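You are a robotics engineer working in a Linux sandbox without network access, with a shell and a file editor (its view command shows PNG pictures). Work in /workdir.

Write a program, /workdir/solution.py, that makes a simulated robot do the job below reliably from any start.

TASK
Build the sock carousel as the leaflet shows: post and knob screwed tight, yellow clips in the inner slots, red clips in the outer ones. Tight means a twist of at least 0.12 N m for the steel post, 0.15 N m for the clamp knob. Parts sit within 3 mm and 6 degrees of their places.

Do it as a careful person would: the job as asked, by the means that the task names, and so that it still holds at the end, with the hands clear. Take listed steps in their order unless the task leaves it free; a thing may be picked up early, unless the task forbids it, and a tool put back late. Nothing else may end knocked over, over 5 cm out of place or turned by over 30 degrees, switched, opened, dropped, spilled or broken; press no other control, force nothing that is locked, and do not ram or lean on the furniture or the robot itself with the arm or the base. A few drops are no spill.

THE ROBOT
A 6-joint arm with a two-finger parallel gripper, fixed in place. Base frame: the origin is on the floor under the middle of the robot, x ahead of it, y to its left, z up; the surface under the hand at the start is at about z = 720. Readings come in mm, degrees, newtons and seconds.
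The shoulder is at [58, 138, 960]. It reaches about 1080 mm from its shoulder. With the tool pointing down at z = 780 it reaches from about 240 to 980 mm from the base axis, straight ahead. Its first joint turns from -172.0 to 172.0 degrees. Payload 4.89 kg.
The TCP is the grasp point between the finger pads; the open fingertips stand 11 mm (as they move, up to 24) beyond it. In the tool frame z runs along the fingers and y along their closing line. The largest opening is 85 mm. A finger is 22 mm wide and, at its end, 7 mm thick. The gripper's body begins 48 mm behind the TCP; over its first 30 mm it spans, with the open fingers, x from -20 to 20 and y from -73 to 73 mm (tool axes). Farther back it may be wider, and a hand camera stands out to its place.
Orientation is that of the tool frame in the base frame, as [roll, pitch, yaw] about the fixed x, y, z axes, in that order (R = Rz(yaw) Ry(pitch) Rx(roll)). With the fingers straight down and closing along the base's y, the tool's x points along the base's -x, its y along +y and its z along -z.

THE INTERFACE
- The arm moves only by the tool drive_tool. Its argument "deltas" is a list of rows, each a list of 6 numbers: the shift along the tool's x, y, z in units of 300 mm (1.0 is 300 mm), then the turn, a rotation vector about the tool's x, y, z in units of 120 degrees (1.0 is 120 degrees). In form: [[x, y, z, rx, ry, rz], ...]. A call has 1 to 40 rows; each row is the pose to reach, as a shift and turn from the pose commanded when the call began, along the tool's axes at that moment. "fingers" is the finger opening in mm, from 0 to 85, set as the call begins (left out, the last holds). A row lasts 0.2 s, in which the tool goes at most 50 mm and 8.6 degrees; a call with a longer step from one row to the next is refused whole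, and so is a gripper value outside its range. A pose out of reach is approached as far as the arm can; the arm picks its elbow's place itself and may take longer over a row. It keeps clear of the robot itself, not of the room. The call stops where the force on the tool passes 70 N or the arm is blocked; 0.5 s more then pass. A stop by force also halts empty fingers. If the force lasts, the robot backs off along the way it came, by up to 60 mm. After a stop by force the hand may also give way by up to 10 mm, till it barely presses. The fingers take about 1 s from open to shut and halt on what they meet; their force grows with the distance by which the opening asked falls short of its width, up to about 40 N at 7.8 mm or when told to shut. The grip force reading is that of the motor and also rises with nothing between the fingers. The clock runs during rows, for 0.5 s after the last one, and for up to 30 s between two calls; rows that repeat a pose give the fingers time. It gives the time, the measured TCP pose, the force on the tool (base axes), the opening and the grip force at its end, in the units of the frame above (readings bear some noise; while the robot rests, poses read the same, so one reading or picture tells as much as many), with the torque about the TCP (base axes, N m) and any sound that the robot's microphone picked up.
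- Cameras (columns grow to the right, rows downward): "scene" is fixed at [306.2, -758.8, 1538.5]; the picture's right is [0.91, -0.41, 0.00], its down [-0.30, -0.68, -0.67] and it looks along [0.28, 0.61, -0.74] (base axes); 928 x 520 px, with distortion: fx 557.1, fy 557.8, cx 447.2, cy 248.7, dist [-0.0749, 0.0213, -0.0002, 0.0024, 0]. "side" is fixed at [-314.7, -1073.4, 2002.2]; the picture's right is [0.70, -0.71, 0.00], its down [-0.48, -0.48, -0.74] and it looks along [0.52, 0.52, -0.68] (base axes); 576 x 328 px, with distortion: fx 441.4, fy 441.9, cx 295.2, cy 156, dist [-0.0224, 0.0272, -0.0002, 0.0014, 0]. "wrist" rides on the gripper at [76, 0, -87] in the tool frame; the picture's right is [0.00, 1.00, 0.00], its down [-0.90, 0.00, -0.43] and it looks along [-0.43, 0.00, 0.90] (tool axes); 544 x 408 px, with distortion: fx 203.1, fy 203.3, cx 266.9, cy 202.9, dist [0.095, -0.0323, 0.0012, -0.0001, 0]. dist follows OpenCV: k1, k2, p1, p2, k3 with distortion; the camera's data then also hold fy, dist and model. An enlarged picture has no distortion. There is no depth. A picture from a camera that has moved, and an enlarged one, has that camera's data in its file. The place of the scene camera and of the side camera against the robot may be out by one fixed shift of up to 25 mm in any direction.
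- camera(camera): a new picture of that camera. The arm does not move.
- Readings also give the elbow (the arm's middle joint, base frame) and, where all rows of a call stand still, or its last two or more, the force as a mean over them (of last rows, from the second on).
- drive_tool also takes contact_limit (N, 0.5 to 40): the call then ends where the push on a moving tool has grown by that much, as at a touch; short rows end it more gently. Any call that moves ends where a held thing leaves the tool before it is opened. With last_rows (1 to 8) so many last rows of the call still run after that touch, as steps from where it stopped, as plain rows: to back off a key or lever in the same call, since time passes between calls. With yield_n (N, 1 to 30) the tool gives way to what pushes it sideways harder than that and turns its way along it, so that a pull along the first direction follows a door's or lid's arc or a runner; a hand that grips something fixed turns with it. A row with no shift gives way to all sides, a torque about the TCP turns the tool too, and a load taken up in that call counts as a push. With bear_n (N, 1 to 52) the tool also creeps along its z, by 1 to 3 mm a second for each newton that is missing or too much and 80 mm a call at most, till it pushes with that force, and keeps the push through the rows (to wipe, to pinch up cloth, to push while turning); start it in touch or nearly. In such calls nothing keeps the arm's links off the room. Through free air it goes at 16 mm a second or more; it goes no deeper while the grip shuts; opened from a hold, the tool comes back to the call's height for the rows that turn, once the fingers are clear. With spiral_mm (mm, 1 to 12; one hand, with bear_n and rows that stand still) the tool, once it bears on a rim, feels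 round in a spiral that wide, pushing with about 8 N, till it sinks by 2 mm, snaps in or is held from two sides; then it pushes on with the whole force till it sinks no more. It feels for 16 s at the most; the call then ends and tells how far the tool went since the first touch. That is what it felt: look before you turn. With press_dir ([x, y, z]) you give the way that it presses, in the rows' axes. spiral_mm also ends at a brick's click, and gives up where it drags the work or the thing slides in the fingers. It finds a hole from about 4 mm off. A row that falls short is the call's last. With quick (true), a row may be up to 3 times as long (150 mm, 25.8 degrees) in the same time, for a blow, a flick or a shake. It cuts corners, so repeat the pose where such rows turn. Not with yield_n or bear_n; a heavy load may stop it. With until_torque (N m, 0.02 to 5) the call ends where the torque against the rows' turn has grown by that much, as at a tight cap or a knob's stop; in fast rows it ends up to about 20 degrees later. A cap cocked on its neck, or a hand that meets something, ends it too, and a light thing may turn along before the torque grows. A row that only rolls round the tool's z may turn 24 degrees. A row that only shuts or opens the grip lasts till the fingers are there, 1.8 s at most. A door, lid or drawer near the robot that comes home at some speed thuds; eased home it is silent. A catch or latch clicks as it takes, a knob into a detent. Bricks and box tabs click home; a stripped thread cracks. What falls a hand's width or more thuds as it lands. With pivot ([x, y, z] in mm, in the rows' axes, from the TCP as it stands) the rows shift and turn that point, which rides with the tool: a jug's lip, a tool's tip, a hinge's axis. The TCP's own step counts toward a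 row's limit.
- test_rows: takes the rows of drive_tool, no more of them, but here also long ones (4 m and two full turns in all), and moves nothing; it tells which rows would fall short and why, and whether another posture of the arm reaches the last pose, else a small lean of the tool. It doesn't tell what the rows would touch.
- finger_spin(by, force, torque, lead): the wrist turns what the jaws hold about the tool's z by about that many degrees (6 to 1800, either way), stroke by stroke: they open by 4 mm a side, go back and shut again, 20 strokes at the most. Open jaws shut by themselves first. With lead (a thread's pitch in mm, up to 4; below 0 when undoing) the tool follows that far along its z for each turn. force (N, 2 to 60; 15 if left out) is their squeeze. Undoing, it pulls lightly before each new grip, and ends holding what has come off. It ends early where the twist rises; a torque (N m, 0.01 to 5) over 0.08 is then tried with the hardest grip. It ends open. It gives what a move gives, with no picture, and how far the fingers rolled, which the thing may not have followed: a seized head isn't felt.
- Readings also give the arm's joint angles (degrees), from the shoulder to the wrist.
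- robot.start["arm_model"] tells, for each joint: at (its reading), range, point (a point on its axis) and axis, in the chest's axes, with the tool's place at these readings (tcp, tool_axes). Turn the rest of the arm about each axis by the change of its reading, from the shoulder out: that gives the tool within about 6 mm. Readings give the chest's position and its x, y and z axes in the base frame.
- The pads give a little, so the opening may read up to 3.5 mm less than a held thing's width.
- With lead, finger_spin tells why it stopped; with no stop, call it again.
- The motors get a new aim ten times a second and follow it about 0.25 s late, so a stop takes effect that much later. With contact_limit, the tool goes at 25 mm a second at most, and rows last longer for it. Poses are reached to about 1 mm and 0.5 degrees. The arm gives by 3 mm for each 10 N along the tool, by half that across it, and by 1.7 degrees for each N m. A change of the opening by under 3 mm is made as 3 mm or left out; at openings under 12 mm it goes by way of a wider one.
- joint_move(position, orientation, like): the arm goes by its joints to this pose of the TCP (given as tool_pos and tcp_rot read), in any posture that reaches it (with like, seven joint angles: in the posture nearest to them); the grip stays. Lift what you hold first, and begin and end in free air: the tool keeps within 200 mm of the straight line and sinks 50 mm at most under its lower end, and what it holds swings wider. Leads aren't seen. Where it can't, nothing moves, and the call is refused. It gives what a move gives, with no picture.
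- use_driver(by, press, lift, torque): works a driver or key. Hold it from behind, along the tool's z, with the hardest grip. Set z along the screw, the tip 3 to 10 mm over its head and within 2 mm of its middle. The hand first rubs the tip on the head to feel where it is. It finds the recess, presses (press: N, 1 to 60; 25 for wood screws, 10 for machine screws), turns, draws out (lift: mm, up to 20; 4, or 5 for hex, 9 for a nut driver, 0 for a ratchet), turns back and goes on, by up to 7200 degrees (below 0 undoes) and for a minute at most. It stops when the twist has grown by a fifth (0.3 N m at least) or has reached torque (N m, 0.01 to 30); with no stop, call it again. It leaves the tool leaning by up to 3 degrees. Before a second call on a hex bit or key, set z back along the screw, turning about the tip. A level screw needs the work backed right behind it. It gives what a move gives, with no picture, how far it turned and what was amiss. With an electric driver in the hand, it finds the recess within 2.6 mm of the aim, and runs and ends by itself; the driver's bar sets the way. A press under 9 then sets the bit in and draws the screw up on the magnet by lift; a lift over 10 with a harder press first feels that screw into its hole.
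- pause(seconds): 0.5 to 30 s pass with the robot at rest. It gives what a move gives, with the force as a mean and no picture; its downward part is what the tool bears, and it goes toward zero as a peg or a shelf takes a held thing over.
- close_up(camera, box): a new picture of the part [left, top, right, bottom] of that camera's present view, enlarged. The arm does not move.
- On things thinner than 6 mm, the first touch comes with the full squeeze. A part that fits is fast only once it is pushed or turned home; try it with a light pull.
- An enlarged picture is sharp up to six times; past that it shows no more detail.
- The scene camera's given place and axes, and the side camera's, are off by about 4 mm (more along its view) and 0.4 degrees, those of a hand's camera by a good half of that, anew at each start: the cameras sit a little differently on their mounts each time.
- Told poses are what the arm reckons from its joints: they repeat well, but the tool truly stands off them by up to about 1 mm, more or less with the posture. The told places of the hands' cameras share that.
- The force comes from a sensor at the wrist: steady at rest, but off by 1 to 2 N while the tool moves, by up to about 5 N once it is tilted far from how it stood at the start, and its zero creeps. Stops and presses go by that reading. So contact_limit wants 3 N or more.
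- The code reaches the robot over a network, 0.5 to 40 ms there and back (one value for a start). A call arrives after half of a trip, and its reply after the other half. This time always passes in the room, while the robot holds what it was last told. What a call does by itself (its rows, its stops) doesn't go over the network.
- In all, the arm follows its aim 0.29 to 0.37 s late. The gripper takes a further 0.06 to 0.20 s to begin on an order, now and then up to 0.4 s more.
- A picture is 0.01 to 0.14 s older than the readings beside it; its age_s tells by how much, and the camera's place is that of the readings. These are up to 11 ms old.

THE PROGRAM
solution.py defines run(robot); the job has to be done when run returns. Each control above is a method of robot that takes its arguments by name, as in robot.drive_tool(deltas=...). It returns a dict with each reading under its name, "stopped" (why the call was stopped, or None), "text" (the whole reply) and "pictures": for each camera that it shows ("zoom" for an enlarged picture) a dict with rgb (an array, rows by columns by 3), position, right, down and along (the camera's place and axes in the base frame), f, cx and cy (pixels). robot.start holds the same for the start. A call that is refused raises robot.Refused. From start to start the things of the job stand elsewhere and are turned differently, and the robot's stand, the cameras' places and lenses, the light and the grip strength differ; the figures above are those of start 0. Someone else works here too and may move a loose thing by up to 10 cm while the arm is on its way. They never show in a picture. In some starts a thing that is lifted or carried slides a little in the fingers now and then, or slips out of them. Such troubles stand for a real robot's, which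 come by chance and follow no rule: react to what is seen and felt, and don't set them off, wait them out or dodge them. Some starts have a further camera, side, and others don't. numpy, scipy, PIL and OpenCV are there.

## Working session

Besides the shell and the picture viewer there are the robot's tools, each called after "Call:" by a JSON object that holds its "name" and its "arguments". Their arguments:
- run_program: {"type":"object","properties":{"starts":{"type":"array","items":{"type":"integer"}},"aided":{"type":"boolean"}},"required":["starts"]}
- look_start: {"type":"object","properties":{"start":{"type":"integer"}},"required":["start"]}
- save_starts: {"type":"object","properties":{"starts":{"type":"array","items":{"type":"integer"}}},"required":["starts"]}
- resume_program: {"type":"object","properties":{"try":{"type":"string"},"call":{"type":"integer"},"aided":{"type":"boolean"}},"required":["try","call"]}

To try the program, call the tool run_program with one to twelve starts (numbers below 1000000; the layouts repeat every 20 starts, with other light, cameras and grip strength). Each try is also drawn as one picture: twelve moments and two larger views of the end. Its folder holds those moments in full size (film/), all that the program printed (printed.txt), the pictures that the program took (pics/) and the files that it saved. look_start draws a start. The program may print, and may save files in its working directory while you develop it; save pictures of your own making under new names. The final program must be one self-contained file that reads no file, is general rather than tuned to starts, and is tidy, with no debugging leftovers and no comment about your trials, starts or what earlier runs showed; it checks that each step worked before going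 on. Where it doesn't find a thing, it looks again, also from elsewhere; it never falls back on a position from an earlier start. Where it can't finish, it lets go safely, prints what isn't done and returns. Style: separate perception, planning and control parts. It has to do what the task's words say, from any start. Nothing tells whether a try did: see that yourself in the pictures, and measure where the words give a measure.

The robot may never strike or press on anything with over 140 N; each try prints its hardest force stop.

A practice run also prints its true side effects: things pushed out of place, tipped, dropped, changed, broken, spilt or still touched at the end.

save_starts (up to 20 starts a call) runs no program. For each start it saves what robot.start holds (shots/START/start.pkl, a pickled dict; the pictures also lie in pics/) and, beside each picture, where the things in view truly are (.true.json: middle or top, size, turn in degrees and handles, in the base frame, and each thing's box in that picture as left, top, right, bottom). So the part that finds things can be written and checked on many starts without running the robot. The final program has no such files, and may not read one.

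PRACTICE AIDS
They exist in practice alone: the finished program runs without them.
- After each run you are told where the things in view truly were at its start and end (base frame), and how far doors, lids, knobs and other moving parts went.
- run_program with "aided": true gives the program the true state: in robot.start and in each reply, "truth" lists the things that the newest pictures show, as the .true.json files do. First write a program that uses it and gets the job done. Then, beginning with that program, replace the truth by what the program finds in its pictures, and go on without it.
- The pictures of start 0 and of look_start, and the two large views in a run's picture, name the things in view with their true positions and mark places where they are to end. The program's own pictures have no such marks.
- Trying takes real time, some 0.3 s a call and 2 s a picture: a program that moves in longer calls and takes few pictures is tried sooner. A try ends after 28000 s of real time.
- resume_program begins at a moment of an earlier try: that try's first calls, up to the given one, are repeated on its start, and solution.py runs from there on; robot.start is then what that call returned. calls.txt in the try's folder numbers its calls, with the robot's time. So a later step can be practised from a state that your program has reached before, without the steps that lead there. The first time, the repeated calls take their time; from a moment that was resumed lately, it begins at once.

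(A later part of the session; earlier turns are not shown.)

Call:
{"name": "run_program", "arguments": {"starts": [206,207,208,209,210,211,212,213,214,215,216,217]}}

```text
start 206: the program ran to its end; ended at 857 s after 435 calls; force stops 0; side effects: none; picture: runs/048_start206/film.png
truly, at the start (base frame, mm): carousel foot middle [888.0, -176.0, 738.0], turned -21.0 degrees; pocketed hub middle [770.0, -330.0, 736.0], turned -174.0 degrees; white carousel arm middle [589.0, 108.0, 740.0], turned 66.0 degrees; white carousel arm middle [675.0, 191.0, 741.0], turned -103.0 degrees; white carousel arm middle [771.0, 224.0, 740.0], turned -76.0 degrees; white carousel arm middle [923.0, 27.0, 726.0], turned 102.0 degrees; white carousel arm middle [891.0, 195.0, 726.0], turned -67.0 degrees; round hub cover middle [618.0, -97.0, 725.0], turned 73.0 degrees; yellow sock clip middle [644.0, -433.0, 764.0], turned -90.0 degrees; yellow sock clip middle [694.0, -432.0, 764.0], turned -90.0 degrees; yellow sock clip middle [744.0, -432.0, 764.0], turned -90.0 degrees; yellow sock clip middle [794.0, -431.0, 764.0], turned -90.0 degrees; yellow sock clip middle [844.0, -431.0, 764.0], turned -90.0 degrees; red sock clip middle [593.0, -504.0, 764.0], turned -90.0 degrees; red sock clip middle [643.0, -504.0, 764.0], turned -90.0 degrees; red sock clip middle [693.0, -505.0, 764.0], turned -90.0 degrees
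truly, at the end (base frame, mm): carousel foot middle [751.0, -181.0, 738.0], turned -21.0 degrees; pocketed hub middle [751.0, -180.0, 880.0], turned 173.0 degrees; white carousel arm middle [811.0, -116.0, 888.0], turned 47.0 degrees; white carousel arm middle [739.0, -268.0, 888.0], turned -97.0 degrees; white carousel arm middle [663.0, -196.0, 888.0], turned -170.0 degrees; white carousel arm middle [831.0, -218.0, 888.0], turned -25.0 degrees; white carousel arm middle [708.0, -103.0, 888.0], turned 119.0 degrees; round hub cover middle [751.0, -180.0, 911.0], turned 76.0 degrees; yellow sock clip middle [808.0, -119.0, 880.0], turned 47.0 degrees; yellow sock clip middle [828.0, -216.0, 880.0], turned 155.0 degrees; yellow sock clip middle [710.0, -106.0, 880.0], turned 119.0 degrees; yellow sock clip middle [667.0, -196.0, 880.0], turned 11.0 degrees; yellow sock clip middle [740.0, -266.0, 880.0], turned -97.0 degrees; red sock clip middle [877.0, -240.0, 880.0], turned -25.0 degrees; red sock clip middle [847.0, -79.0, 880.0], turned 47.0 degrees; red sock clip middle [732.0, -319.0, 880.0], turned -97.0 degrees
The carousel is built.

start 207: the program ran to its end; ended at 826 s after 416 calls; force stops 0; side effects: none; picture: runs/048_start207/film.png
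truly, at the start (base frame, mm): carousel foot middle [691.0, -170.0, 738.0], turned 81.0 degrees; pocketed hub middle [711.0, -30.0, 736.0], turned 159.0 degrees; white carousel arm middle [589.0, 36.0, 738.0], turned -93.0 degrees; white carousel arm middle [468.0, 114.0, 742.0], turned -87.0 degrees; white carousel arm middle [389.0, 58.0, 736.0], turned 126.0 degrees; white carousel arm middle [510.0, -84.0, 726.0], turned -68.0 degrees; white carousel arm middle [771.0, 202.0, 726.0], turned -53.0 degrees; round hub cover middle [685.0, -375.0, 725.0], turned -11.0 degrees; yellow sock clip middle [398.0, -351.0, 764.0], turned -90.0 degrees; yellow sock clip middle [448.0, -351.0, 764.0], turned -90.0 degrees; yellow sock clip middle [498.0, -351.0, 764.0], turned -90.0 degrees; yellow sock clip middle [548.0, -352.0, 764.0], turned -90.0 degrees; yellow sock clip middle [598.0, -352.0, 764.0], turned -90.0 degrees; red sock clip middle [516.0, -460.0, 764.0], turned -87.0 degrees; red sock clip middle [566.0, -457.0, 764.0], turned -87.0 degrees; red sock clip middle [616.0, -454.0, 764.0], turned -87.0 degrees
truly, at the end (base frame, mm): carousel foot middle [691.0, -170.0, 738.0], turned 81.0 degrees; pocketed hub middle [691.0, -169.0, 880.0], turned 170.0 degrees; white carousel arm middle [755.0, -108.0, 888.0], turned 44.0 degrees; white carousel arm middle [676.0, -257.0, 888.0], turned -100.0 degrees; white carousel arm middle [652.0, -90.0, 888.0], turned 116.0 degrees; white carousel arm middle [769.0, -211.0, 888.0], turned -28.0 degrees; white carousel arm middle [604.0, -182.0, 888.0], turned -172.0 degrees; round hub cover middle [691.0, -170.0, 911.0], turned 25.0 degrees; yellow sock clip middle [677.0, -254.0, 880.0], turned -100.0 degrees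; yellow sock clip middle [753.0, -111.0, 880.0], turned 44.0 degrees; yellow sock clip middle [608.0, -182.0, 880.0], turned 7.0 degrees; yellow sock clip middle [767.0, -210.0, 880.0], turned -28.0 degrees; yellow sock clip middle [654.0, -93.0, 880.0], turned -64.0 degrees; red sock clip middle [667.0, -307.0, 880.0], turned -100.0 degrees; red sock clip middle [793.0, -72.0, 880.0], turned 44.0 degrees; red sock clip middle [629.0, -44.0, 880.0], turned -64.0 degrees
The carousel is built.

start 208: the program ran to its end; ended at 768 s after 394 calls; force stops 0; side effects: none; picture: runs/048_start208/film.png
truly, at the start (base frame, mm): carousel foot middle [704.0, -154.0, 738.0], turned 71.0 degrees; pocketed hub middle [652.0, 21.0, 736.0], turned 56.0 degrees; white carousel arm middle [565.0, 271.0, 743.0], turned 112.0 degrees; white carousel arm middle [451.0, 188.0, 726.0], turned -97.0 degrees; white carousel arm middle [670.0, 257.0, 737.0], turned -101.0 degrees; white carousel arm middle [785.0, 49.0, 726.0], turned -29.0 degrees; white carousel arm middle [837.0, 231.0, 726.0], turned -78.0 degrees; round hub cover middle [533.0, 9.0, 725.0], turned 90.0 degrees; yellow sock clip middle [443.0, -325.0, 764.0], turned -88.0 degrees; yellow sock clip middle [493.0, -324.0, 764.0], turned -88.0 degrees; yellow sock clip middle [543.0, -322.0, 764.0], turned -88.0 degrees; yellow sock clip middle [593.0, -321.0, 764.0], turned -88.0 degrees; yellow sock clip middle [643.0, -319.0, 764.0], turned -88.0 degrees; red sock clip middle [533.0, -408.0, 764.0], turned -84.0 degrees; red sock clip middle [583.0, -403.0, 764.0], turned -84.0 degrees; red sock clip middle [633.0, -399.0, 764.0], turned -84.0 degrees
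truly, at the end (base frame, mm): carousel foot middle [701.0, -156.0, 738.0], turned 67.0 degrees; pocketed hub middle [701.0, -155.0, 880.0], turned 26.0 degrees; white carousel arm middle [613.0, -168.0, 888.0], turned -172.0 degrees; white carousel arm middle [662.0, -76.0, 888.0], turned 116.0 degrees; white carousel arm middle [685.0, -242.0, 888.0], turned -100.0 degrees; white carousel arm middle [779.0, -197.0, 888.0], turned -28.0 degrees; white carousel arm middle [764.0, -93.0, 888.0], turned 44.0 degrees; round hub cover middle [701.0, -156.0, 911.0], turned 81.0 degrees; yellow sock clip middle [663.0, -79.0, 880.0], turned -64.0 degrees; yellow sock clip middle [616.0, -167.0, 880.0], turned 8.0 degrees; yellow sock clip middle [777.0, -195.0, 880.0], turned -27.0 degrees; yellow sock clip middle [686.0, -239.0, 880.0], turned -100.0 degrees; yellow sock clip middle [761.0, -96.0, 880.0], turned -136.0 degrees; red sock clip middle [676.0, -293.0, 880.0], turned -100.0 degrees; red sock clip middle [802.0, -57.0, 880.0], turned 45.0 degrees; red sock clip middle [639.0, -29.0, 880.0], turned -64.0 degrees
The carousel is built.

start 209: the program ran to its end; ended at 889 s after 472 calls; force stops 0; side effects: none; picture: runs/048_start209/film.png
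truly, at the start (base frame, mm): carousel foot middle [764.0, -247.0, 738.0], turned 43.0 degrees; pocketed hub middle [577.0, -113.0, 736.0], turned 65.0 degrees; white carousel arm middle [771.0, -32.0, 726.0], turned 15.0 degrees; white carousel arm middle [580.0, -7.0, 726.0], turned 159.0 degrees; white carousel arm middle [894.0, 2.0, 726.0], turned -91.0 degrees; white carousel arm middle [592.0, 284.0, 726.0], turned -72.0 degrees; white carousel arm middle [832.0, 204.0, 738.0], turned 179.0 degrees; round hub cover middle [546.0, -402.0, 725.0], turned 92.0 degrees; yellow sock clip middle [624.0, -410.0, 764.0], turned -97.0 degrees; yellow sock clip middle [674.0, -416.0, 764.0], turned -97.0 degrees; yellow sock clip middle [723.0, -422.0, 764.0], turned -97.0 degrees; yellow sock clip middle [773.0, -428.0, 764.0], turned -97.0 degrees; yellow sock clip middle [823.0, -434.0, 764.0], turned -97.0 degrees; red sock clip middle [576.0, -512.0, 764.0], turned -91.0 degrees; red sock clip middle [626.0, -513.0, 764.0], turned -91.0 degrees; red sock clip middle [676.0, -513.0, 764.0], turned -91.0 degrees
truly, at the end (base frame, mm): carousel foot middle [749.0, -165.0, 738.0], turned 40.0 degrees; pocketed hub middle [750.0, -165.0, 880.0], turned 99.0 degrees; white carousel arm middle [828.0, -205.0, 888.0], turned -27.0 degrees; white carousel arm middle [662.0, -178.0, 888.0], turned -171.0 degrees; white carousel arm middle [736.0, -252.0, 888.0], turned -99.0 degrees; white carousel arm middle [812.0, -102.0, 888.0], turned 45.0 degrees; white carousel arm middle [710.0, -86.0, 888.0], turned 117.0 degrees; round hub cover middle [750.0, -166.0, 911.0], turned 108.0 degrees; yellow sock clip middle [809.0, -105.0, 880.0], turned 45.0 degrees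; yellow sock clip middle [712.0, -89.0, 880.0], turned 117.0 degrees; yellow sock clip middle [666.0, -177.0, 880.0], turned -171.0 degrees; yellow sock clip middle [826.0, -203.0, 880.0], turned -27.0 degrees; yellow sock clip middle [736.0, -249.0, 880.0], turned -99.0 degrees; red sock clip middle [874.0, -228.0, 880.0], turned -27.0 degrees; red sock clip middle [728.0, -303.0, 880.0], turned -99.0 degrees; red sock clip middle [848.0, -65.0, 880.0], turned 45.0 degrees
Trying again, since the arm is not where it was.
The carousel is built.

start 210: the program ran to its end; ended at 839 s after 454 calls; force stops 0; side effects: none; picture: runs/048_start210/film.png
truly, at the start (base frame, mm): carousel foot middle [750.0, -122.0, 738.0], turned 117.0 degrees; pocketed hub middle [587.0, -103.0, 736.0], turned 145.0 degrees; white carousel arm middle [509.0, 376.0, 726.0], turned -80.0 degrees; white carousel arm middle [630.0, 291.0, 736.0], turned 116.0 degrees; white carousel arm middle [794.0, 79.0, 726.0], turned -27.0 degrees; white carousel arm middle [584.0, 57.0, 726.0], turned 162.0 degrees; white carousel arm middle [881.0, 171.0, 726.0], turned -167.0 degrees; round hub cover middle [433.0, -215.0, 725.0], turned 136.0 degrees; yellow sock clip middle [457.0, -321.0, 764.0], turned -88.0 degrees; yellow sock clip middle [507.0, -319.0, 764.0], turned -88.0 degrees; yellow sock clip middle [557.0, -318.0, 764.0], turned -88.0 degrees; yellow sock clip middle [607.0, -316.0, 764.0], turned -88.0 degrees; yellow sock clip middle [657.0, -314.0, 764.0], turned -88.0 degrees; red sock clip middle [498.0, -385.0, 764.0], turned -89.0 degrees; red sock clip middle [548.0, -384.0, 764.0], turned -89.0 degrees; red sock clip middle [598.0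, -383.0, 764.0], turned -89.0 degrees
truly, at the end (base frame, mm): carousel foot middle [643.0, 2.0, 738.0], turned 117.0 degrees; pocketed hub middle [643.0, 2.0, 880.0], turned -180.0 degrees; white carousel arm middle [643.0, -87.0, 888.0], turned -90.0 degrees; white carousel arm middle [695.0, 74.0, 888.0], turned 54.0 degrees; white carousel arm middle [728.0, -25.0, 888.0], turned -18.0 degrees; white carousel arm middle [591.0, 74.0, 888.0], turned 126.0 degrees; white carousel arm middle [559.0, -26.0, 888.0], turned -162.0 degrees; round hub cover middle [643.0, 2.0, 911.0], turned 168.0 degrees; yellow sock clip middle [693.0, 71.0, 880.0], turned 54.0 degrees; yellow sock clip middle [644.0, -83.0, 880.0], turned -90.0 degrees; yellow sock clip middle [563.0, -25.0, 880.0], turned 18.0 degrees; yellow sock clip middle [594.0, 71.0, 880.0], turned -54.0 degrees; yellow sock clip middle [723.0, -24.0, 880.0], turned -18.0 degrees; red sock clip middle [776.0, -41.0, 880.0], turned 162.0 degrees; red sock clip middle [726.0, 115.0, 880.0], turned 54.0 degrees; red sock clip middle [644.0, -138.0, 880.0], turned -90.0 degrees
Trying again, since the red clip has left the fingers.
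The carousel is built.

start 211: the program ran to its end; ended at 837 s after 415 calls; force stops 0; side effects: none; picture: runs/048_start211/film.png
truly, at the start (base frame, mm): carousel foot middle [889.0, -157.0, 738.0], turned -94.0 degrees; pocketed hub middle [612.0, -161.0, 736.0], turned 58.0 degrees; white carousel arm middle [616.0, 129.0, 740.0], turned 51.0 degrees; white carousel arm middle [729.0, 134.0, 742.0], turned -99.0 degrees; white carousel arm middle [963.0, 95.0, 729.0], turned -13.0 degrees; white carousel arm middle [733.0, -224.0, 726.0], turned 130.0 degrees; white carousel arm middle [660.0, -35.0, 726.0], turned 169.0 degrees; round hub cover middle [850.0, -311.0, 725.0], turned -165.0 degrees; yellow sock clip middle [670.0, -404.0, 764.0], turned -93.0 degrees; yellow sock clip middle [720.0, -407.0, 764.0], turned -93.0 degrees; yellow sock clip middle [770.0, -409.0, 764.0], turned -93.0 degrees; yellow sock clip middle [820.0, -411.0, 764.0], turned -93.0 degrees; yellow sock clip middle [870.0, -413.0, 764.0], turned -93.0 degrees; red sock clip middle [583.0, -486.0, 764.0], turned -89.0 degrees; red sock clip middle [633.0, -485.0, 764.0], turned -89.0 degrees; red sock clip middle [683.0, -485.0, 764.0], turned -89.0 degrees
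truly, at the end (base frame, mm): carousel foot middle [673.0, -120.0, 738.0], turned -95.0 degrees; pocketed hub middle [673.0, -121.0, 880.0], turned 37.0 degrees; white carousel arm middle [673.0, -209.0, 888.0], turned -89.0 degrees; white carousel arm middle [589.0, -149.0, 888.0], turned -161.0 degrees; white carousel arm middle [724.0, -48.0, 888.0], turned 55.0 degrees; white carousel arm middle [757.0, -147.0, 888.0], turned -17.0 degrees; white carousel arm middle [620.0, -50.0, 888.0], turned 127.0 degrees; round hub cover middle [674.0, -121.0, 911.0], turned -159.0 degrees; yellow sock clip middle [753.0, -146.0, 880.0], turned -17.0 degrees; yellow sock clip middle [621.0, -53.0, 880.0], turned -53.0 degrees; yellow sock clip middle [592.0, -148.0, 880.0], turned 19.0 degrees; yellow sock clip middle [673.0, -205.0, 880.0], turned -89.0 degrees; yellow sock clip middle [721.0, -51.0, 880.0], turned 55.0 degrees; red sock clip middle [674.0, -260.0, 880.0], turned -90.0 degrees; red sock clip middle [588.0, -8.0, 880.0], turned -53.0 degrees; red sock clip middle [805.0, -162.0, 880.0], turned -17.0 degrees
The carousel is built.

start 212: the program ran to its end; ended at 819 s after 428 calls; force stops 0; side effects: none; picture: runs/048_start212/film.png
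truly, at the start (base frame, mm): carousel foot middle [664.0, -207.0, 738.0], turned 90.0 degrees; pocketed hub middle [584.0, 45.0, 736.0], turned -1.0 degrees; white carousel arm middle [811.0, 241.0, 726.0], turned 95.0 degrees; white carousel arm middle [570.0, 262.0, 742.0], turned -74.0 degrees; white carousel arm middle [752.0, -36.0, 726.0], turned 48.0 degrees; white carousel arm middle [659.0, 154.0, 738.0], turned -76.0 degrees; white carousel arm middle [725.0, 325.0, 734.0], turned 110.0 degrees; round hub cover middle [812.0, -330.0, 725.0], turned 115.0 degrees; yellow sock clip middle [526.0, -322.0, 764.0], turned -92.0 degrees; yellow sock clip middle [576.0, -324.0, 764.0], turned -92.0 degrees; yellow sock clip middle [626.0, -326.0, 764.0], turned -92.0 degrees; yellow sock clip middle [676.0, -328.0, 764.0], turned -92.0 degrees; yellow sock clip middle [726.0, -330.0, 764.0], turned -92.0 degrees; red sock clip middle [521.0, -392.0, 764.0], turned -90.0 degrees; red sock clip middle [571.0, -392.0, 764.0], turned -90.0 degrees; red sock clip middle [621.0, -393.0, 764.0], turned -90.0 degrees
truly, at the end (base frame, mm): carousel foot middle [690.0, -76.0, 738.0], turned 90.0 degrees; pocketed hub middle [690.0, -77.0, 880.0], turned -50.0 degrees; white carousel arm middle [668.0, -162.0, 888.0], turned -104.0 degrees; white carousel arm middle [601.0, -82.0, 888.0], turned -176.0 degrees; white carousel arm middle [765.0, -123.0, 888.0], turned -32.0 degrees; white carousel arm middle [757.0, -19.0, 888.0], turned 40.0 degrees; white carousel arm middle [657.0, 6.0, 888.0], turned 112.0 degrees; round hub cover middle [691.0, -77.0, 911.0], turned 125.0 degrees; yellow sock clip middle [606.0, -82.0, 880.0], turned -176.0 degrees; yellow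 sock clip middle [670.0, -159.0, 880.0], turned -104.0 degrees; yellow sock clip middle [658.0, 2.0, 880.0], turned 114.0 degrees; yellow sock clip middle [754.0, -22.0, 880.0], turned -140.0 degrees; yellow sock clip middle [762.0, -122.0, 880.0], turned 148.0 degrees; red sock clip middle [656.0, -212.0, 880.0], turned -104.0 degrees; red sock clip middle [637.0, 53.0, 880.0], turned -68.0 degrees; red sock clip middle [796.0, 14.0, 880.0], turned 41.0 degrees
The carousel is built.

start 213: the program ran to its end; ended at 811 s after 413 calls; force stops 0; side effects: none; picture: runs/048_start213/film.png
truly, at the start (base frame, mm): carousel foot middle [683.0, -144.0, 738.0], turned 93.0 degrees; pocketed hub middle [821.0, -239.0, 736.0], turned 22.0 degrees; white carousel arm middle [562.0, 86.0, 726.0], turned -75.0 degrees; white carousel arm middle [634.0, 63.0, 726.0], turned 98.0 degrees; white carousel arm middle [789.0, 172.0, 742.0], turned -96.0 degrees; white carousel arm middle [971.0, 114.0, 729.0], turned -5.0 degrees; white carousel arm middle [937.0, 248.0, 730.0], turned 59.0 degrees; round hub cover middle [819.0, 20.0, 725.0], turned -164.0 degrees; yellow sock clip middle [683.0, -343.0, 764.0], turned -95.0 degrees; yellow sock clip middle [733.0, -347.0, 764.0], turned -95.0 degrees; yellow sock clip middle [783.0, -352.0, 764.0], turned -95.0 degrees; yellow sock clip middle [833.0, -356.0, 764.0], turned -95.0 degrees; yellow sock clip middle [883.0, -361.0, 764.0], turned -95.0 degrees; red sock clip middle [571.0, -443.0, 764.0], turned -89.0 degrees; red sock clip middle [621.0, -442.0, 764.0], turned -89.0 degrees; red sock clip middle [671.0, -442.0, 764.0], turned -89.0 degrees
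truly, at the end (base frame, mm): carousel foot middle [683.0, -144.0, 738.0], turned 93.0 degrees; pocketed hub middle [683.0, -145.0, 880.0], turned 30.0 degrees; white carousel arm middle [743.0, -79.0, 888.0], turned 48.0 degrees; white carousel arm middle [764.0, -181.0, 888.0], turned -24.0 degrees; white carousel arm middle [673.0, -232.0, 888.0], turned -96.0 degrees; white carousel arm middle [639.0, -67.0, 888.0], turned 120.0 degrees; white carousel arm middle [596.0, -163.0, 888.0], turned -168.0 degrees; round hub cover middle [684.0, -144.0, 911.0], turned -61.0 degrees; yellow sock clip middle [761.0, -179.0, 880.0], turned 156.0 degrees; yellow sock clip middle [641.0, -71.0, 880.0], turned -60.0 degrees; yellow sock clip middle [600.0, -161.0, 880.0], turned 12.0 degrees; yellow sock clip middle [674.0, -229.0, 880.0], turned -96.0 degrees; yellow sock clip middle [742.0, -82.0, 880.0], turned 48.0 degrees; red sock clip middle [668.0, -284.0, 880.0], turned -96.0 degrees; red sock clip middle [546.0, -173.0, 880.0], turned 12.0 degrees; red sock clip middle [811.0, -202.0, 880.0], turned -24.0 degrees
The carousel is built.

start 214: the program ran to its end; ended at 791 s after 410 calls; force stops 0; side effects: none; picture: runs/048_start214/film.png
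truly, at the start (base frame, mm): carousel foot middle [814.0, -178.0, 738.0], turned 76.0 degrees; pocketed hub middle [635.0, -197.0, 736.0], turned -7.0 degrees; white carousel arm middle [460.0, 159.0, 726.0], turned -74.0 degrees; white carousel arm middle [600.0, 46.0, 726.0], turned 176.0 degrees; white carousel arm middle [789.0, 25.0, 726.0], turned -129.0 degrees; white carousel arm middle [601.0, 195.0, 737.0], turned -93.0 degrees; white carousel arm middle [784.0, 244.0, 726.0], turned 106.0 degrees; round hub cover middle [504.0, -531.0, 725.0], turned -46.0 degrees; yellow sock clip middle [530.0, -375.0, 764.0], turned -90.0 degrees; yellow sock clip middle [580.0, -375.0, 764.0], turned -90.0 degrees; yellow sock clip middle [630.0, -375.0, 764.0], turned -90.0 degrees; yellow sock clip middle [680.0, -375.0, 764.0], turned -90.0 degrees; yellow sock clip middle [730.0, -375.0, 764.0], turned -90.0 degrees; red sock clip middle [530.0, -450.0, 764.0], turned -90.0 degrees; red sock clip middle [580.0, -450.0, 764.0], turned -90.0 degrees; red sock clip middle [630.0, -450.0, 764.0], turned -90.0 degrees
truly, at the end (base frame, mm): carousel foot middle [767.0, -151.0, 738.0], turned 76.0 degrees; pocketed hub middle [768.0, -151.0, 880.0], turned 33.0 degrees; white carousel arm middle [682.0, -174.0, 888.0], turned -165.0 degrees; white carousel arm middle [719.0, -77.0, 888.0], turned 123.0 degrees; white carousel arm middle [850.0, -183.0, 888.0], turned -21.0 degrees; white carousel arm middle [823.0, -82.0, 888.0], turned 51.0 degrees; white carousel arm middle [763.0, -239.0, 888.0], turned -93.0 degrees; round hub cover middle [767.0, -151.0, 911.0], turned -8.0 degrees; yellow sock clip middle [820.0, -85.0, 880.0], turned 52.0 degrees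; yellow sock clip middle [763.0, -236.0, 880.0], turned -93.0 degrees; yellow sock clip middle [686.0, -173.0, 880.0], turned 16.0 degrees; yellow sock clip middle [721.0, -80.0, 880.0], turned -57.0 degrees; yellow sock clip middle [847.0, -182.0, 880.0], turned 159.0 degrees; red sock clip middle [898.0, -201.0, 880.0], turned -21.0 degrees; red sock clip middle [855.0, -41.0, 880.0], turned 51.0 degrees; red sock clip middle [761.0, -290.0, 880.0], turned -93.0 degrees
The carousel is built.

start 215: the program ran to its end; ended at 989 s after 503 calls; force stops 0; side effects: none; picture: runs/048_start215/film.png
truly, at the start (base frame, mm): carousel foot middle [849.0, -219.0, 738.0], turned 90.0 degrees; pocketed hub middle [784.0, 21.0, 736.0], turned 56.0 degrees; white carousel arm middle [477.0, 100.0, 726.0], turned -75.0 degrees; white carousel arm middle [806.0, 207.0, 743.0], turned -169.0 degrees; white carousel arm middle [615.0, -4.0, 726.0], turned 82.0 degrees; white carousel arm middle [789.0, -90.0, 726.0], turned -161.0 degrees; white carousel arm middle [535.0, 275.0, 730.0], turned 105.0 degrees; round hub cover middle [694.0, -248.0, 725.0], turned -162.0 degrees; yellow sock clip middle [545.0, -347.0, 764.0], turned -86.0 degrees; yellow sock clip middle [595.0, -343.0, 764.0], turned -86.0 degrees; yellow sock clip middle [644.0, -340.0, 764.0], turned -86.0 degrees; yellow sock clip middle [694.0, -336.0, 764.0], turned -86.0 degrees; yellow sock clip middle [744.0, -332.0, 764.0], turned -86.0 degrees; red sock clip middle [486.0, -439.0, 764.0], turned -87.0 degrees; red sock clip middle [536.0, -436.0, 764.0], turned -87.0 degrees; red sock clip middle [585.0, -433.0, 764.0], turned -87.0 degrees
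truly, at the end (base frame, mm): carousel foot middle [766.0, -79.0, 738.0], turned 94.0 degrees; pocketed hub middle [765.0, -78.0, 880.0], turned -117.0 degrees; white carousel arm middle [752.0, -165.0, 887.0], turned -99.0 degrees; white carousel arm middle [726.0, 1.0, 889.0], turned 117.0 degrees; white carousel arm middle [828.0, -15.0, 887.0], turned 45.0 degrees; white carousel arm middle [845.0, -118.0, 887.0], turned -27.0 degrees; white carousel arm middle [678.0, -92.0, 887.0], turned -171.0 degrees; round hub cover middle [675.0, 402.0, 725.0], turned 171.0 degrees; yellow sock clip middle [545.0, -347.0, 764.0], turned -86.0 degrees; yellow sock clip middle [595.0, -343.0, 764.0], turned -86.0 degrees; yellow sock clip middle [644.0, -340.0, 764.0], turned -86.0 degrees; yellow sock clip middle [694.0, -336.0, 764.0], turned -86.0 degrees; yellow sock clip middle [744.0, -332.0, 764.0], turned -86.0 degrees; red sock clip middle [486.0, -439.0, 764.0], turned -87.0 degrees; red sock clip middle [536.0, -436.0, 764.0], turned -87.0 degrees; red sock clip middle [585.0, -433.0, 764.0], turned -87.0 degrees
Trying again, since the hub is not where it was.
Trying again, since the hub has left the fingers.
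Trying again, since no cover can be picked up.
Trying again, since no cover can be picked up.
Trying again, since no cover can be picked up.
Trying again, since no cover can be picked up.
Trying again, since no cover can be picked up.
Trying again, since no cover can be picked up.
Trying again, since no cover can be picked up.
Not done: fit the cover (1), fit the knob (1), screw the knob tight (1), fit the yellow clip (5), fit the red clip (5), check the carousel (1)

start 216: the program ran to its end; ended at 845 s after 457 calls; force stops 0; side effects: none; picture: runs/048_start216/film.png
truly, at the start (base frame, mm): carousel foot middle [609.0, -51.0, 738.0], turned -5.0 degrees; pocketed hub middle [436.0, -5.0, 736.0], turned -147.0 degrees; white carousel arm middle [365.0, 236.0, 726.0], turned 88.0 degrees; white carousel arm middle [743.0, 229.0, 728.0], turned 1.0 degrees; white carousel arm middle [509.0, 190.0, 743.0], turned -69.0 degrees; white carousel arm middle [598.0, 203.0, 742.0], turned 73.0 degrees; white carousel arm middle [664.0, 72.0, 726.0], turned -178.0 degrees; round hub cover middle [715.0, -177.0, 725.0], turned -4.0 degrees; yellow sock clip middle [447.0, -303.0, 764.0], turned -88.0 degrees; yellow sock clip middle [497.0, -301.0, 764.0], turned -88.0 degrees; yellow sock clip middle [547.0, -299.0, 764.0], turned -88.0 degrees; yellow sock clip middle [597.0, -297.0, 764.0], turned -88.0 degrees; yellow sock clip middle [647.0, -295.0, 764.0], turned -88.0 degrees; red sock clip middle [373.0, -450.0, 764.0], turned -90.0 degrees; red sock clip middle [423.0, -451.0, 764.0], turned -90.0 degrees; red sock clip middle [473.0, -451.0, 764.0], turned -90.0 degrees
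truly, at the end (base frame, mm): carousel foot middle [609.0, -52.0, 738.0], turned -5.0 degrees; pocketed hub middle [608.0, -52.0, 880.0], turned -151.0 degrees; white carousel arm middle [547.0, -116.0, 888.0], turned -134.0 degrees; white carousel arm middle [620.0, 36.0, 888.0], turned 82.0 degrees; white carousel arm middle [651.0, -130.0, 888.0], turned -61.0 degrees; white carousel arm middle [696.0, -36.0, 888.0], turned 11.0 degrees; white carousel arm middle [529.0, -14.0, 888.0], turned 154.0 degrees; round hub cover middle [610.0, -51.0, 911.0], turned 5.0 degrees; yellow sock clip middle [620.0, 32.0, 880.0], turned -97.0 degrees; yellow sock clip middle [550.0, -113.0, 880.0], turned 47.0 degrees; yellow sock clip middle [649.0, -126.0, 880.0], turned -61.0 degrees; yellow sock clip middle [533.0, -15.0, 880.0], turned -26.0 degrees; yellow sock clip middle [692.0, -36.0, 880.0], turned 10.0 degrees; red sock clip middle [627.0, 87.0, 880.0], turned 82.0 degrees; red sock clip middle [512.0, -154.0, 880.0], turned 49.0 degrees; red sock clip middle [676.0, -175.0, 880.0], turned -61.0 degrees
Trying again, since the hub is not where it was.
The carousel is built.

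start 217: the program ran to its end; ended at 788 s after 410 calls; force stops 0; side effects: none; picture: runs/048_start217/film.png
truly, at the start (base frame, mm): carousel foot middle [726.0, -103.0, 738.0], turned -177.0 degrees; pocketed hub middle [550.0, 64.0, 736.0], turned 63.0 degrees; white carousel arm middle [799.0, 68.0, 726.0], turned -49.0 degrees; white carousel arm middle [564.0, 271.0, 742.0], turned -92.0 degrees; white carousel arm middle [489.0, 257.0, 742.0], turned -88.0 degrees; white carousel arm middle [634.0, 315.0, 742.0], turned 106.0 degrees; white carousel arm middle [829.0, 286.0, 726.0], turned -149.0 degrees; round hub cover middle [757.0, -224.0, 725.0], turned 176.0 degrees; yellow sock clip middle [512.0, -323.0, 764.0], turned -91.0 degrees; yellow sock clip middle [562.0, -324.0, 764.0], turned -91.0 degrees; yellow sock clip middle [612.0, -325.0, 764.0], turned -91.0 degrees; yellow sock clip middle [662.0, -326.0, 764.0], turned -91.0 degrees; yellow sock clip middle [712.0, -327.0, 764.0], turned -91.0 degrees; red sock clip middle [573.0, -393.0, 764.0], turned -90.0 degrees; red sock clip middle [623.0, -393.0, 764.0], turned -90.0 degrees; red sock clip middle [673.0, -393.0, 764.0], turned -90.0 degrees
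truly, at the end (base frame, mm): carousel foot middle [688.0, -3.0, 738.0], turned 179.0 degrees; pocketed hub middle [688.0, -4.0, 880.0], turned 40.0 degrees; white carousel arm middle [774.0, -25.0, 888.0], turned -14.0 degrees; white carousel arm middle [735.0, 72.0, 888.0], turned 58.0 degrees; white carousel arm middle [631.0, 64.0, 888.0], turned 130.0 degrees; white carousel arm middle [695.0, -92.0, 888.0], turned -86.0 degrees; white carousel arm middle [606.0, -37.0, 888.0], turned -158.0 degrees; round hub cover middle [688.0, -4.0, 911.0], turned 162.0 degrees; yellow sock clip middle [694.0, -88.0, 880.0], turned -86.0 degrees; yellow sock clip middle [733.0, 69.0, 880.0], turned 59.0 degrees; yellow sock clip middle [634.0, 61.0, 880.0], turned -49.0 degrees; yellow sock clip middle [771.0, -23.0, 880.0], turned -14.0 degrees; yellow sock clip middle [609.0, -36.0, 880.0], turned 22.0 degrees; red sock clip middle [698.0, -144.0, 880.0], turned -86.0 degrees; red sock clip middle [598.0, 104.0, 880.0], turned -50.0 degrees; red sock clip middle [824.0, -37.0, 880.0], turned -14.0 degrees
The carousel is built.
```

View /workdir/runs/048_start215/film.png

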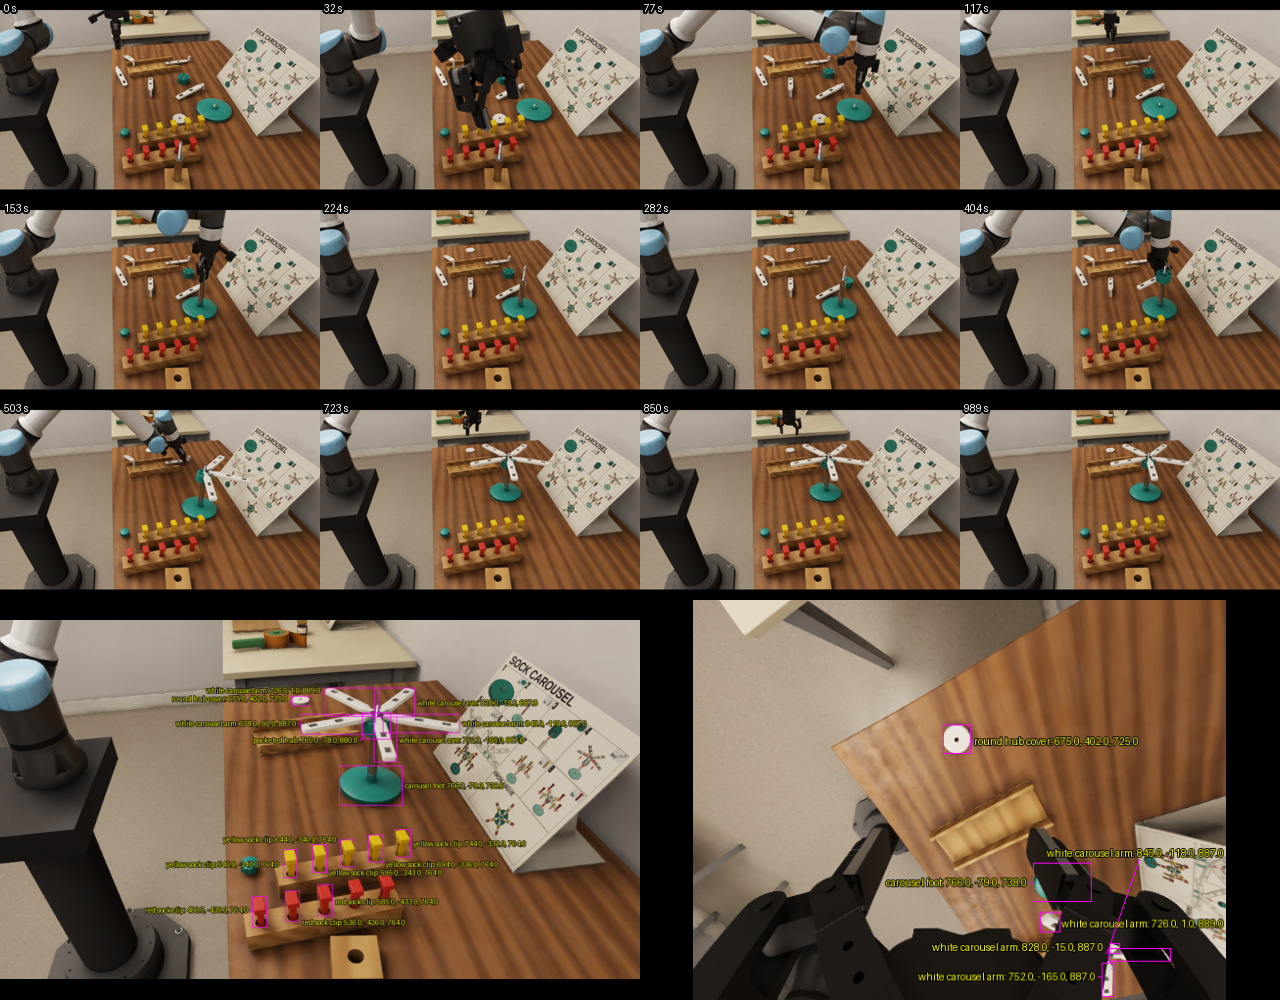

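```bash
cd /workdir && awk '$2>540 && $2<790' runs/048_start215/calls.txt | awk '{printf "%s:%s%s ", $1, int($2), substr($4,1,1)}'; cat > /tmp/pm.py <<'E'
import glob,sys
from PIL import Image, ImageDraw
d='/workdir/runs/'+sys.argv[1]
calls=[int(l.split()[0]) for l in open(d+'/calls.txt') if 'close_up' in l]
m=dict(zip(calls,sorted(glob.glob(d+'/pics/*_zoom.png'))))
want=[c for c in calls if int(sys.argv[2])<=c<=int(sys.argv[3])]
cols=6; w,h=266,200
W=Image.new('RGB',(cols*w,h*((len(want)+cols-1)//cols)))
for i,c in enumerate(want):
    im=Image.open(m[c]).convert('RGB').resize((w,h)); ImageDraw.Draw(im).text((4,4),str(c),fill=(255,0,255)); W.paste(im,(w*(i%cols),h*(i//cols)))
W.save('/tmp/m.png')
E
```

```text
274:540d 275:540c 276:542d 277:546d 278:547d 279:549d 280:549c 281:550d 282:552d 283:552c 284:556d 285:556c 286:557d 287:557c 288:560d 289:564d 290:565d 291:567d 292:567c 293:575d 294:579d 295:579c 296:581d 297:585d 298:586d 299:586c 300:587d 301:589d 302:589c 303:598d 304:603d 305:603c 306:611d 307:611c 308:615d 309:616d 310:618d 311:624d 312:626d 313:627d 314:629d 315:630d 316:630c 317:630c 318:634d 319:634c 320:637d 321:637c 322:640d 323:640c 324:642d 325:642c 326:645d 327:645c 328:647d 329:647c 330:650d 331:650c 332:652d 333:652c 334:655d 335:655c 336:658d 337:658c 338:660d 339:660c 340:663d 341:663c 342:676d 343:676c 344:680d 345:680c 346:683d 347:683c 348:686d 349:686c 350:688d 351:688c 352:691d 353:691c 354:693d 355:693c 356:696d 357:696c 358:698d 359:698c 360:700d 361:700c 362:703d 363:703c 364:706d 365:706c 366:709d 367:709c 368:723d 369:723c 370:732d 371:734d 372:737d 373:737c 374:740d 375:740c 376:743d 377:743c 378:745d 379:745c 380:748d 381:748c 382:750d 383:750c 384:753d 385:753c 386:755d 387:755c 388:758d 389:758c 390:761d 391:761c 392:763d 393:763c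 394:766d 395:766c 396:772c 397:776d 398:776c 399:781d 400:781c 401:785d 402:785c 
```

```bash
cd /workdir && sed -n '/^class Stance/,$p' src/d_planning.py
```

```text
class Stance:
    """What it costs to hold a shape by each of its grips while it stands at one of some poses.

    rise is how far it must be lifted to come free.
    """

    def __init__(self, shape, poses, obstacles, rise=0):
        self.shape, self.grips, self.poses, self.obstacles = shape, grips_of(shape)[0], poses, obstacles
        own_p, own_R = np.array([grip.tool.p for grip in self.grips]), np.array([grip.tool.R for grip in self.grips])
        self.bound = np.column_stack([awkwardness(obstacles.reach, pose(own_p), pose.R @ own_R, rise)
                                      for pose in poses])
        self.known = {}

    def check(self, number, pose):
        """The cost of the tightness round one grip, and the opening that suits it."""
        tool, width, room = pose @ self.grips[number].tool, self.grips[number].width, self.obstacles.clearance
        hover = tool @ Pose(-HOVER * Z)
        if self.obstacles.crowd(tool) or self.obstacles.crowd(hover) or (shut := room(tool, width)) < 1:
            return np.inf, None
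        overhead = min(room(end.shifted(rise * Z), width + 8) for end in (tool, hover) for rise in (45, 90, 135))
        for opening, cost in ((width + 14, 0), (width + 8, 1)) if overhead > 6 else ():
            opened = min(room(tool @ Pose(-back * Z), opening) for back in (0, 20, 45, HOVER))
            if opened >= 1:
                return cost + 2 * ramp(min(shut + 3, opened), 9, 1) + 2 * ramp(overhead, ROOM, 6), opening
        return np.inf, None

    def best(self, number):
        """The cost, opening and pose that are best for one grip."""
        if number not in self.known:
            best = np.inf, None, None
            for column in np.argsort(self.bound[number])[:8]:
                if self.bound[number, column] + 0.5 >= best[0]:
                    break
                cost, opening = self.check(number, self.poses[column])
                if self.bound[number, column] + cost < best[0]:
                    best = self.bound[number, column] + cost, opening, self.poses[column]
            self.known[number] = best
        return self.known[number]

    def is_open(self, ceiling=np.inf):
        """Whether there is any grip that costs less than a ceiling."""
        dislike = grips_of(self.shape)[1]
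        bound = self.bound.min(1) + dislike
        return any(self.best(number)[0] + dislike[number] < ceiling
                   for number in np.argsort(bound)[:1500] if bound[number] < ceiling)


def transfer(source, target, dislike, ceiling=np.inf, final=True):
    """The cheapest grip that works in two stances."""
    bound = dislike + source.bound.min(1) + target.bound.min(1)
    best, passed = Route(ceiling, None, None, None, final), 0
    for number in np.argsort(bound)[:1500]:
        if bound[number] + 0.5 >= best.cost or passed > 25:
            break
        cost, opening, _ = source.best(number)
        if cost + dislike[number] + target.bound[number].min() < best.cost:
            more, _, goal = target.best(number)
            passed += more < np.inf
            if dislike[number] + cost + more < best.cost:
                best = Route(dislike[number] + cost + more, source.grips[number], opening, goal, final)
    return best


class World:
    """Everything that is known about the table, and the plans that follow from it."""
    REGRIP_COST = 9.0

    def __init__(self, reach):
        self.reach, self.level, self.table, self.things = reach, TABLE_HEIGHT, None, []
        self.shunned, self.doubted = [], []

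    def all(self, shape, fitted=None):
        return [thing for thing in self.things if thing.shape is shape and fitted in (None, thing.fitted)]

    def carousel(self):
        return [thing for thing in self.things if thing.fitted]

    def loose(self):
        return [thing for thing in self.things if thing.shape in PARTS and not thing.fitted]

    @contextlib.contextmanager
    def including(self, thing):
        """Counts a thing among the obstacles for a while."""
        self.things.append(thing)
        try:
            yield
        finally:
            self.things.remove(thing)

    def move_carousel(self, motion):
        for thing in self.carousel():
            thing.pose = motion @ thing.pose

    def settle(self, thing, pose):
        """Takes a new measure of a fitted part, and moves along what must have gone with it."""
        shift = (pose(thing.shape.centre) - thing.middle) * (1, 1, 0)
        if thing.shape is not ARM and np.linalg.norm(shift) > 1.5:
            self.move_carousel(Pose(shift))
        motion = pose @ thing.pose.inv()
        carried = {HUB: (ARM,), ARM: CLIP_SLOTS}.get(thing.shape, ())
        for other in [other for other in self.carousel() if other.shape in carried
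                      and (thing.shape is HUB or np.linalg.norm((other.middle - thing.middle)[:2]) < 60)]:
            other.pose = motion @ other.pose
        thing.pose = pose

    def obstacles(self, *without):
        return Obstacles([thing for thing in self.things if thing not in without], self.level, self.reach)

    def dislike(self, shape):
        """The grips' own costs, and more for those near one that has failed."""
        grips, dislike = grips_of(shape)
        for failed in (grip for other, grip in self.shunned if other is shape):
            dislike = dislike + [4.0 * (np.trace(grip.tool.R.T @ failed.tool.R) > 2.9) for grip in grips]
        return dislike

    def route(self, thing, goals, rise, anyhow=False):
        """How to take a thing to one of its goals or to a place where it can be gripped anew.

        With anyhow, it may be drawn out from under something, or go by way of a further place.
        """
        shape, obstacles, dislike = thing.shape, self.obstacles(thing), self.dislike(thing.shape)
        if obstacles.overhang(thing.cloud) and not anyhow:
            return None
        source, target = Stance(shape, [thing.pose], obstacles), Stance(shape, goals, obstacles, rise)
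        for_fitting = dislike + [0 if grip.fits else np.inf for grip in source.grips]
        best = transfer(source, target, for_fitting)
        total = best.cost
        if total > self.REGRIP_COST + 6 and source.is_open():
            for pose in (pose for rest in LAYOVERS[shape] for pose in self.layovers(thing, rest)):
                ceiling = total - self.REGRIP_COST
                layover = Stance(shape, [pose], obstacles)
                onward = transfer(layover, target, for_fitting, ceiling)
                first = onward.grip and transfer(source, layover, 0.4 * dislike, ceiling - onward.cost, False)
                if first and first.grip:
                    best, total = first, first.cost + onward.cost + self.REGRIP_COST
        return best if best.grip else self.detour(thing, source, goals, rise) if anyhow else None

    def detour(self, thing, source, goals, rise):
        """A route to a free place, in any attitude, from which the thing can best go on; None if there is none."""
        shape, now, best, total = thing.shape, thing.pose, None, np.inf
        for rank, rest in enumerate(LAYOVERS[shape] + shape.rests if source.is_open() else ()):
            for pose in self.layovers(thing, rest):
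                layover = Stance(shape, [pose], source.obstacles)
                first = transfer(source, layover, 0.4 * self.dislike(shape), total - self.REGRIP_COST, False)
                if first.grip:
                    thing.pose = pose
                    onward, thing.pose = self.route(thing, goals, rise), now
                    cost = first.cost + (onward.cost if onward else 60 + 20 * rank)
                    best, total = (first, cost) if cost < total else (best, total)
            if total < 60:
                break
        return best

    def ground(self, without, margin):
        """Spots on the table at least a margin from its edges, and how far each is from the things on it."""
        spots = np.mgrid[300:900:15, -600:600:15].reshape(2, -1).T.astype(float)
        spots = spots[[cv2.pointPolygonTest(self.table, tuple(spot), True) > margin for spot in spots]]
        flat = np.vstack([thing.cloud[::2, :2] for thing in self.things if thing not in without])
        return np.insert(spots, 2, self.level, axis=1), cKDTree(flat).query(spots)[0]

    def layovers(self, thing, rest, is_held=False):
        """Poses in free places of the table in which a thing can be left for a moment."""
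        step = 30 if is_held or rest.tilt > 1 else 360      # an upright part has its grips all round
        spots, room = self.ground([thing], thing.shape.radius + 25)
        room = np.minimum(room, np.linalg.norm(spots - self.all(FOOT)[0].pose.p, axis=1) - CAROUSEL_RADIUS)
        radius = np.hypot(*spots[:, :2].T)
        worth = np.minimum(room, 150) - 0.4 * np.maximum(abs(radius - 640) - 90, 0)
        worth -= 0.03 * np.linalg.norm(spots - thing.middle, axis=1)
        span, poses = np.linalg.norm(rest(thing.shape.corners)[:, :2], axis=1).max(), []
        for _ in range(2):
            best = worth.argmax()
            worth[np.linalg.norm(spots - spots[best], axis=1) < 150] = -np.inf
            poses += [upright(spots[best], yaw) @ rest for yaw in range(0, 360, step) if span + 8 < room[best]]
        return poses

    def is_overshadowed(self, thing):
        """Whether a loose thing would be hard to get at once the arms are on."""
        others = [other for other in self.things if other is not thing]
        obstacles = Obstacles(others + [Thing(CROWN, self.all(FOOT)[0].pose)], self.level, self.reach)
        return obstacles.overhang(thing.cloud) or not Stance(thing.shape, [thing.pose], obstacles).is_open(7)

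    def fitting(self, poses, in_hand, width, rise):
        """Of some poses for the thing in hand, the one that suits its grip best; None if none does."""
        obstacles, best = self.obstacles(), (np.inf, None)
        for pose in poses:
            tool = pose @ in_hand.inv()
            cost = float(awkwardness(self.reach, tool.p[None], tool.R[None], rise)[0])
            if cost < best[0] and min(obstacles.clearance(tool @ Pose(-back * Z), width + 8)
                                      for back in (0, 25, HOVER)) > -1:
                best = cost, pose
        return best[1]

    def spare_pose(self, thing, in_hand, width):
        """Where the thing in hand can be set down as it is held; None if nowhere."""
        rests = LAYOVERS[thing.shape] + thing.shape.rests
        poses = (self.fitting(self.layovers(thing, rest, is_held=True), in_hand, width, 0) for rest in rests)
        return next((pose for pose in poses if pose is not None), None)

    def waiting_pose(self, tool, aside, marks, shape, in_hand, gap):
        """A pose near a given one from which the camera sees some marks past the fingers and their load, or None."""
        obstacles, load = self.obstacles(), in_hand(shape.cloud[::3])
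        away = upright((0, 0, 0), bearing(marks.mean(0) - tool(HAND_CAMERA.p)))
        best = 0.05, None
        for farther, sideways, up in ((0, 0, 0), (25, 0, 5), (0, 35, 5), (0, -35, 5), (25, 45, 25), (25, -45, 25),
                                      (-90, 0, 15), (-50, 75, 25), (-50, -75, 25), (0, 110, 40), (0, -110, 40)):
            pose = tool.shifted(away((aside + farther, sideways, up)))
            local = pose.inv()(marks)
            seen = HAND_CAMERA.inv()(local)
            hidden = behind_hand(local, gap) | Thing(shape, in_hand).hides(HAND_CAMERA.p, local)
            share = ((abs(seen[:, :2]) < seen[:, 2:] * (1.0, 0.8)).all(1) & ~hidden).mean()
            if share > best[0] + 0.1 and self.reach.reaches(pose, 4) and obstacles.clearance(pose, gap, load) > 4 - SAG:
                best = share, pose
            if best[0] > 0.7 - 0.006 * np.hypot(farther, sideways):
                break
        return best[1]

    def hindrance(self, spots, wanted):
        """How much the carousel would hinder the job at each spot; only the wanted things can't wait for a move."""
        radius = np.hypot(*spots[:, :2].T)
        cost, later = (np.maximum(radius - 770, 0) / 35) ** 2 + (np.maximum(520 - radius, 0) / 35) ** 2, 0
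        for thing in self.loose():
            nearness = ramp(np.linalg.norm((spots - thing.middle)[:, :2], axis=1), 260, 160) ** 2
            cost = cost + nearness * (12 if thing in wanted else 1.0 * (thing.shape is ARM))
            later = later + nearness * 4 * (thing.shape not in (POST, HUB, ARM))
        for thing in self.all(LEAFLET):
            high = thing.cloud[thing.cloud[:, 2] > self.level + 115, :2]
            cost = cost + 20 * ramp(cKDTree(high).query(spots[:, :2])[0], 260, 160) ** 2
        return cost + np.minimum(later, 4)

    def better_site(self, wanted):
        """A place that is worth carrying the carousel to, and how high to lift it on the way; None if none is."""
        here = self.all(FOOT)[0].pose.p
        spots, room = self.ground(self.carousel(), 90)
        far = np.linalg.norm(spots - here, axis=1)
        cost = self.hindrance(spots, wanted) + 2.5 + far / 120 + 1.5 * ramp(room, 110, 82)
        cost[(room < 82) | (far < 35)] = np.inf
        low = self.obstacles(*self.carousel()).points[::3]
        best = self.hindrance(here[None], wanted)[0], None
        for number in np.argsort(cost)[:300]:
            under = low[segment_distance(low * (1, 1, 0), here * (1, 1, 0), spots[number] * (1, 1, 0)) < 78]
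            over = max(under[:, 2].max(initial=0) - self.level, 0)
            if over < 45 and cost[number] + 8 * bool(over) < best[0]:
                best = cost[number] + 8 * bool(over), (spots[number], over)
        return best[1]

    def crest(self):
        """The uppermost of the screwed parts."""
        return (self.all(KNOB, fitted=True) or self.all(POST, fitted=True) or self.all(FOOT))[0]

    def handle(self):
        """The part by which the carousel is carried; the jaws hold the wide cover better than the knob on it."""
        return self.all(COVER, fitted=True)[0] if self.crest().shape is KNOB else self.crest()

    def carrying_route(self, site):
        handle = self.handle()
        goal = handle.pose.shifted((site - self.all(FOOT)[0].pose.p) * (1, 1, 0))
        route = transfer(Stance(handle.shape, [handle.pose], self.obstacles(handle)),
                         Stance(handle.shape, [goal], self.obstacles(*self.carousel())), self.dislike(handle.shape))
        return route if route.grip else None

    def ground_under(self, thing):
        """The height of the table or, for a thing that lies up on them, of the arms."""
        return self.level + COVER_SEAT * (thing.middle[2] > self.level + HUB_SEAT)

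    def blockers(self, thing, eye):
        """The things that may stand between an eye and a thing."""
        return [other for other in self.things if other is not thing and other.shape is not LEAFLET and
                segment_distance(other.middle[None], eye, thing.middle)[0] < other.shape.radius + thing.shape.radius]

    def side_step(self, tool, gap):
        """A pose beside the given one with a free way to it, or None."""
        obstacles = self.obstacles()
        for side in (95, -95, 55, -55):
            way = [tool @ Pose(share * np.array([0, side, -25])) for share in (0.35, 0.7, 1)]
            if all(self.reach.reaches(pose, 4) and obstacles.clearance(pose, gap) > 8 for pose in way):
                return way[-1]
        return None

    def viewpoint(self, point, distance, now, gap, yaws=None, leans=(0, -20, 20, -40), load=None):
        """A pose near the present one from which the hand camera sees a point, or None."""
        obstacles, ray = self.obstacles(), unit((-0.3, 0, 1))
        facing = bearing(-now.R[:, 0])
        yaws = facing + np.array([0, 30, -30, 60, -60, 100, -100, 140, -140, 180]) if yaws is None else yaws
        for farther, lean, yaw in itertools.product((0, 60, 140), leans, yaws):
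            R = pointing_down(yaw) @ rotation(lean * Y)
            tool = Pose(point - R @ (HAND_CAMERA.p + (distance + farther) * ray), R)
            if self.reach.strain(tool.p, R) < np.inf and obstacles.clearance(tool, gap, load) > 15:
                return tool
        return None


LAYOVERS = {shape: [shape.resting(rotation(rest)) for rest in rests] for shape, rests in {
    POST: [UPRIGHT], HUB: [UPRIGHT, ON_SIDE, OVER], ARM: [(0, 10.4, 0), (0, -90, 0)], COVER: [UPRIGHT],
    KNOB: [UPRIGHT, ON_SIDE, OVER], YELLOW_CLIP: CLIP_RESTS, RED_CLIP: CLIP_RESTS}.items()}
```

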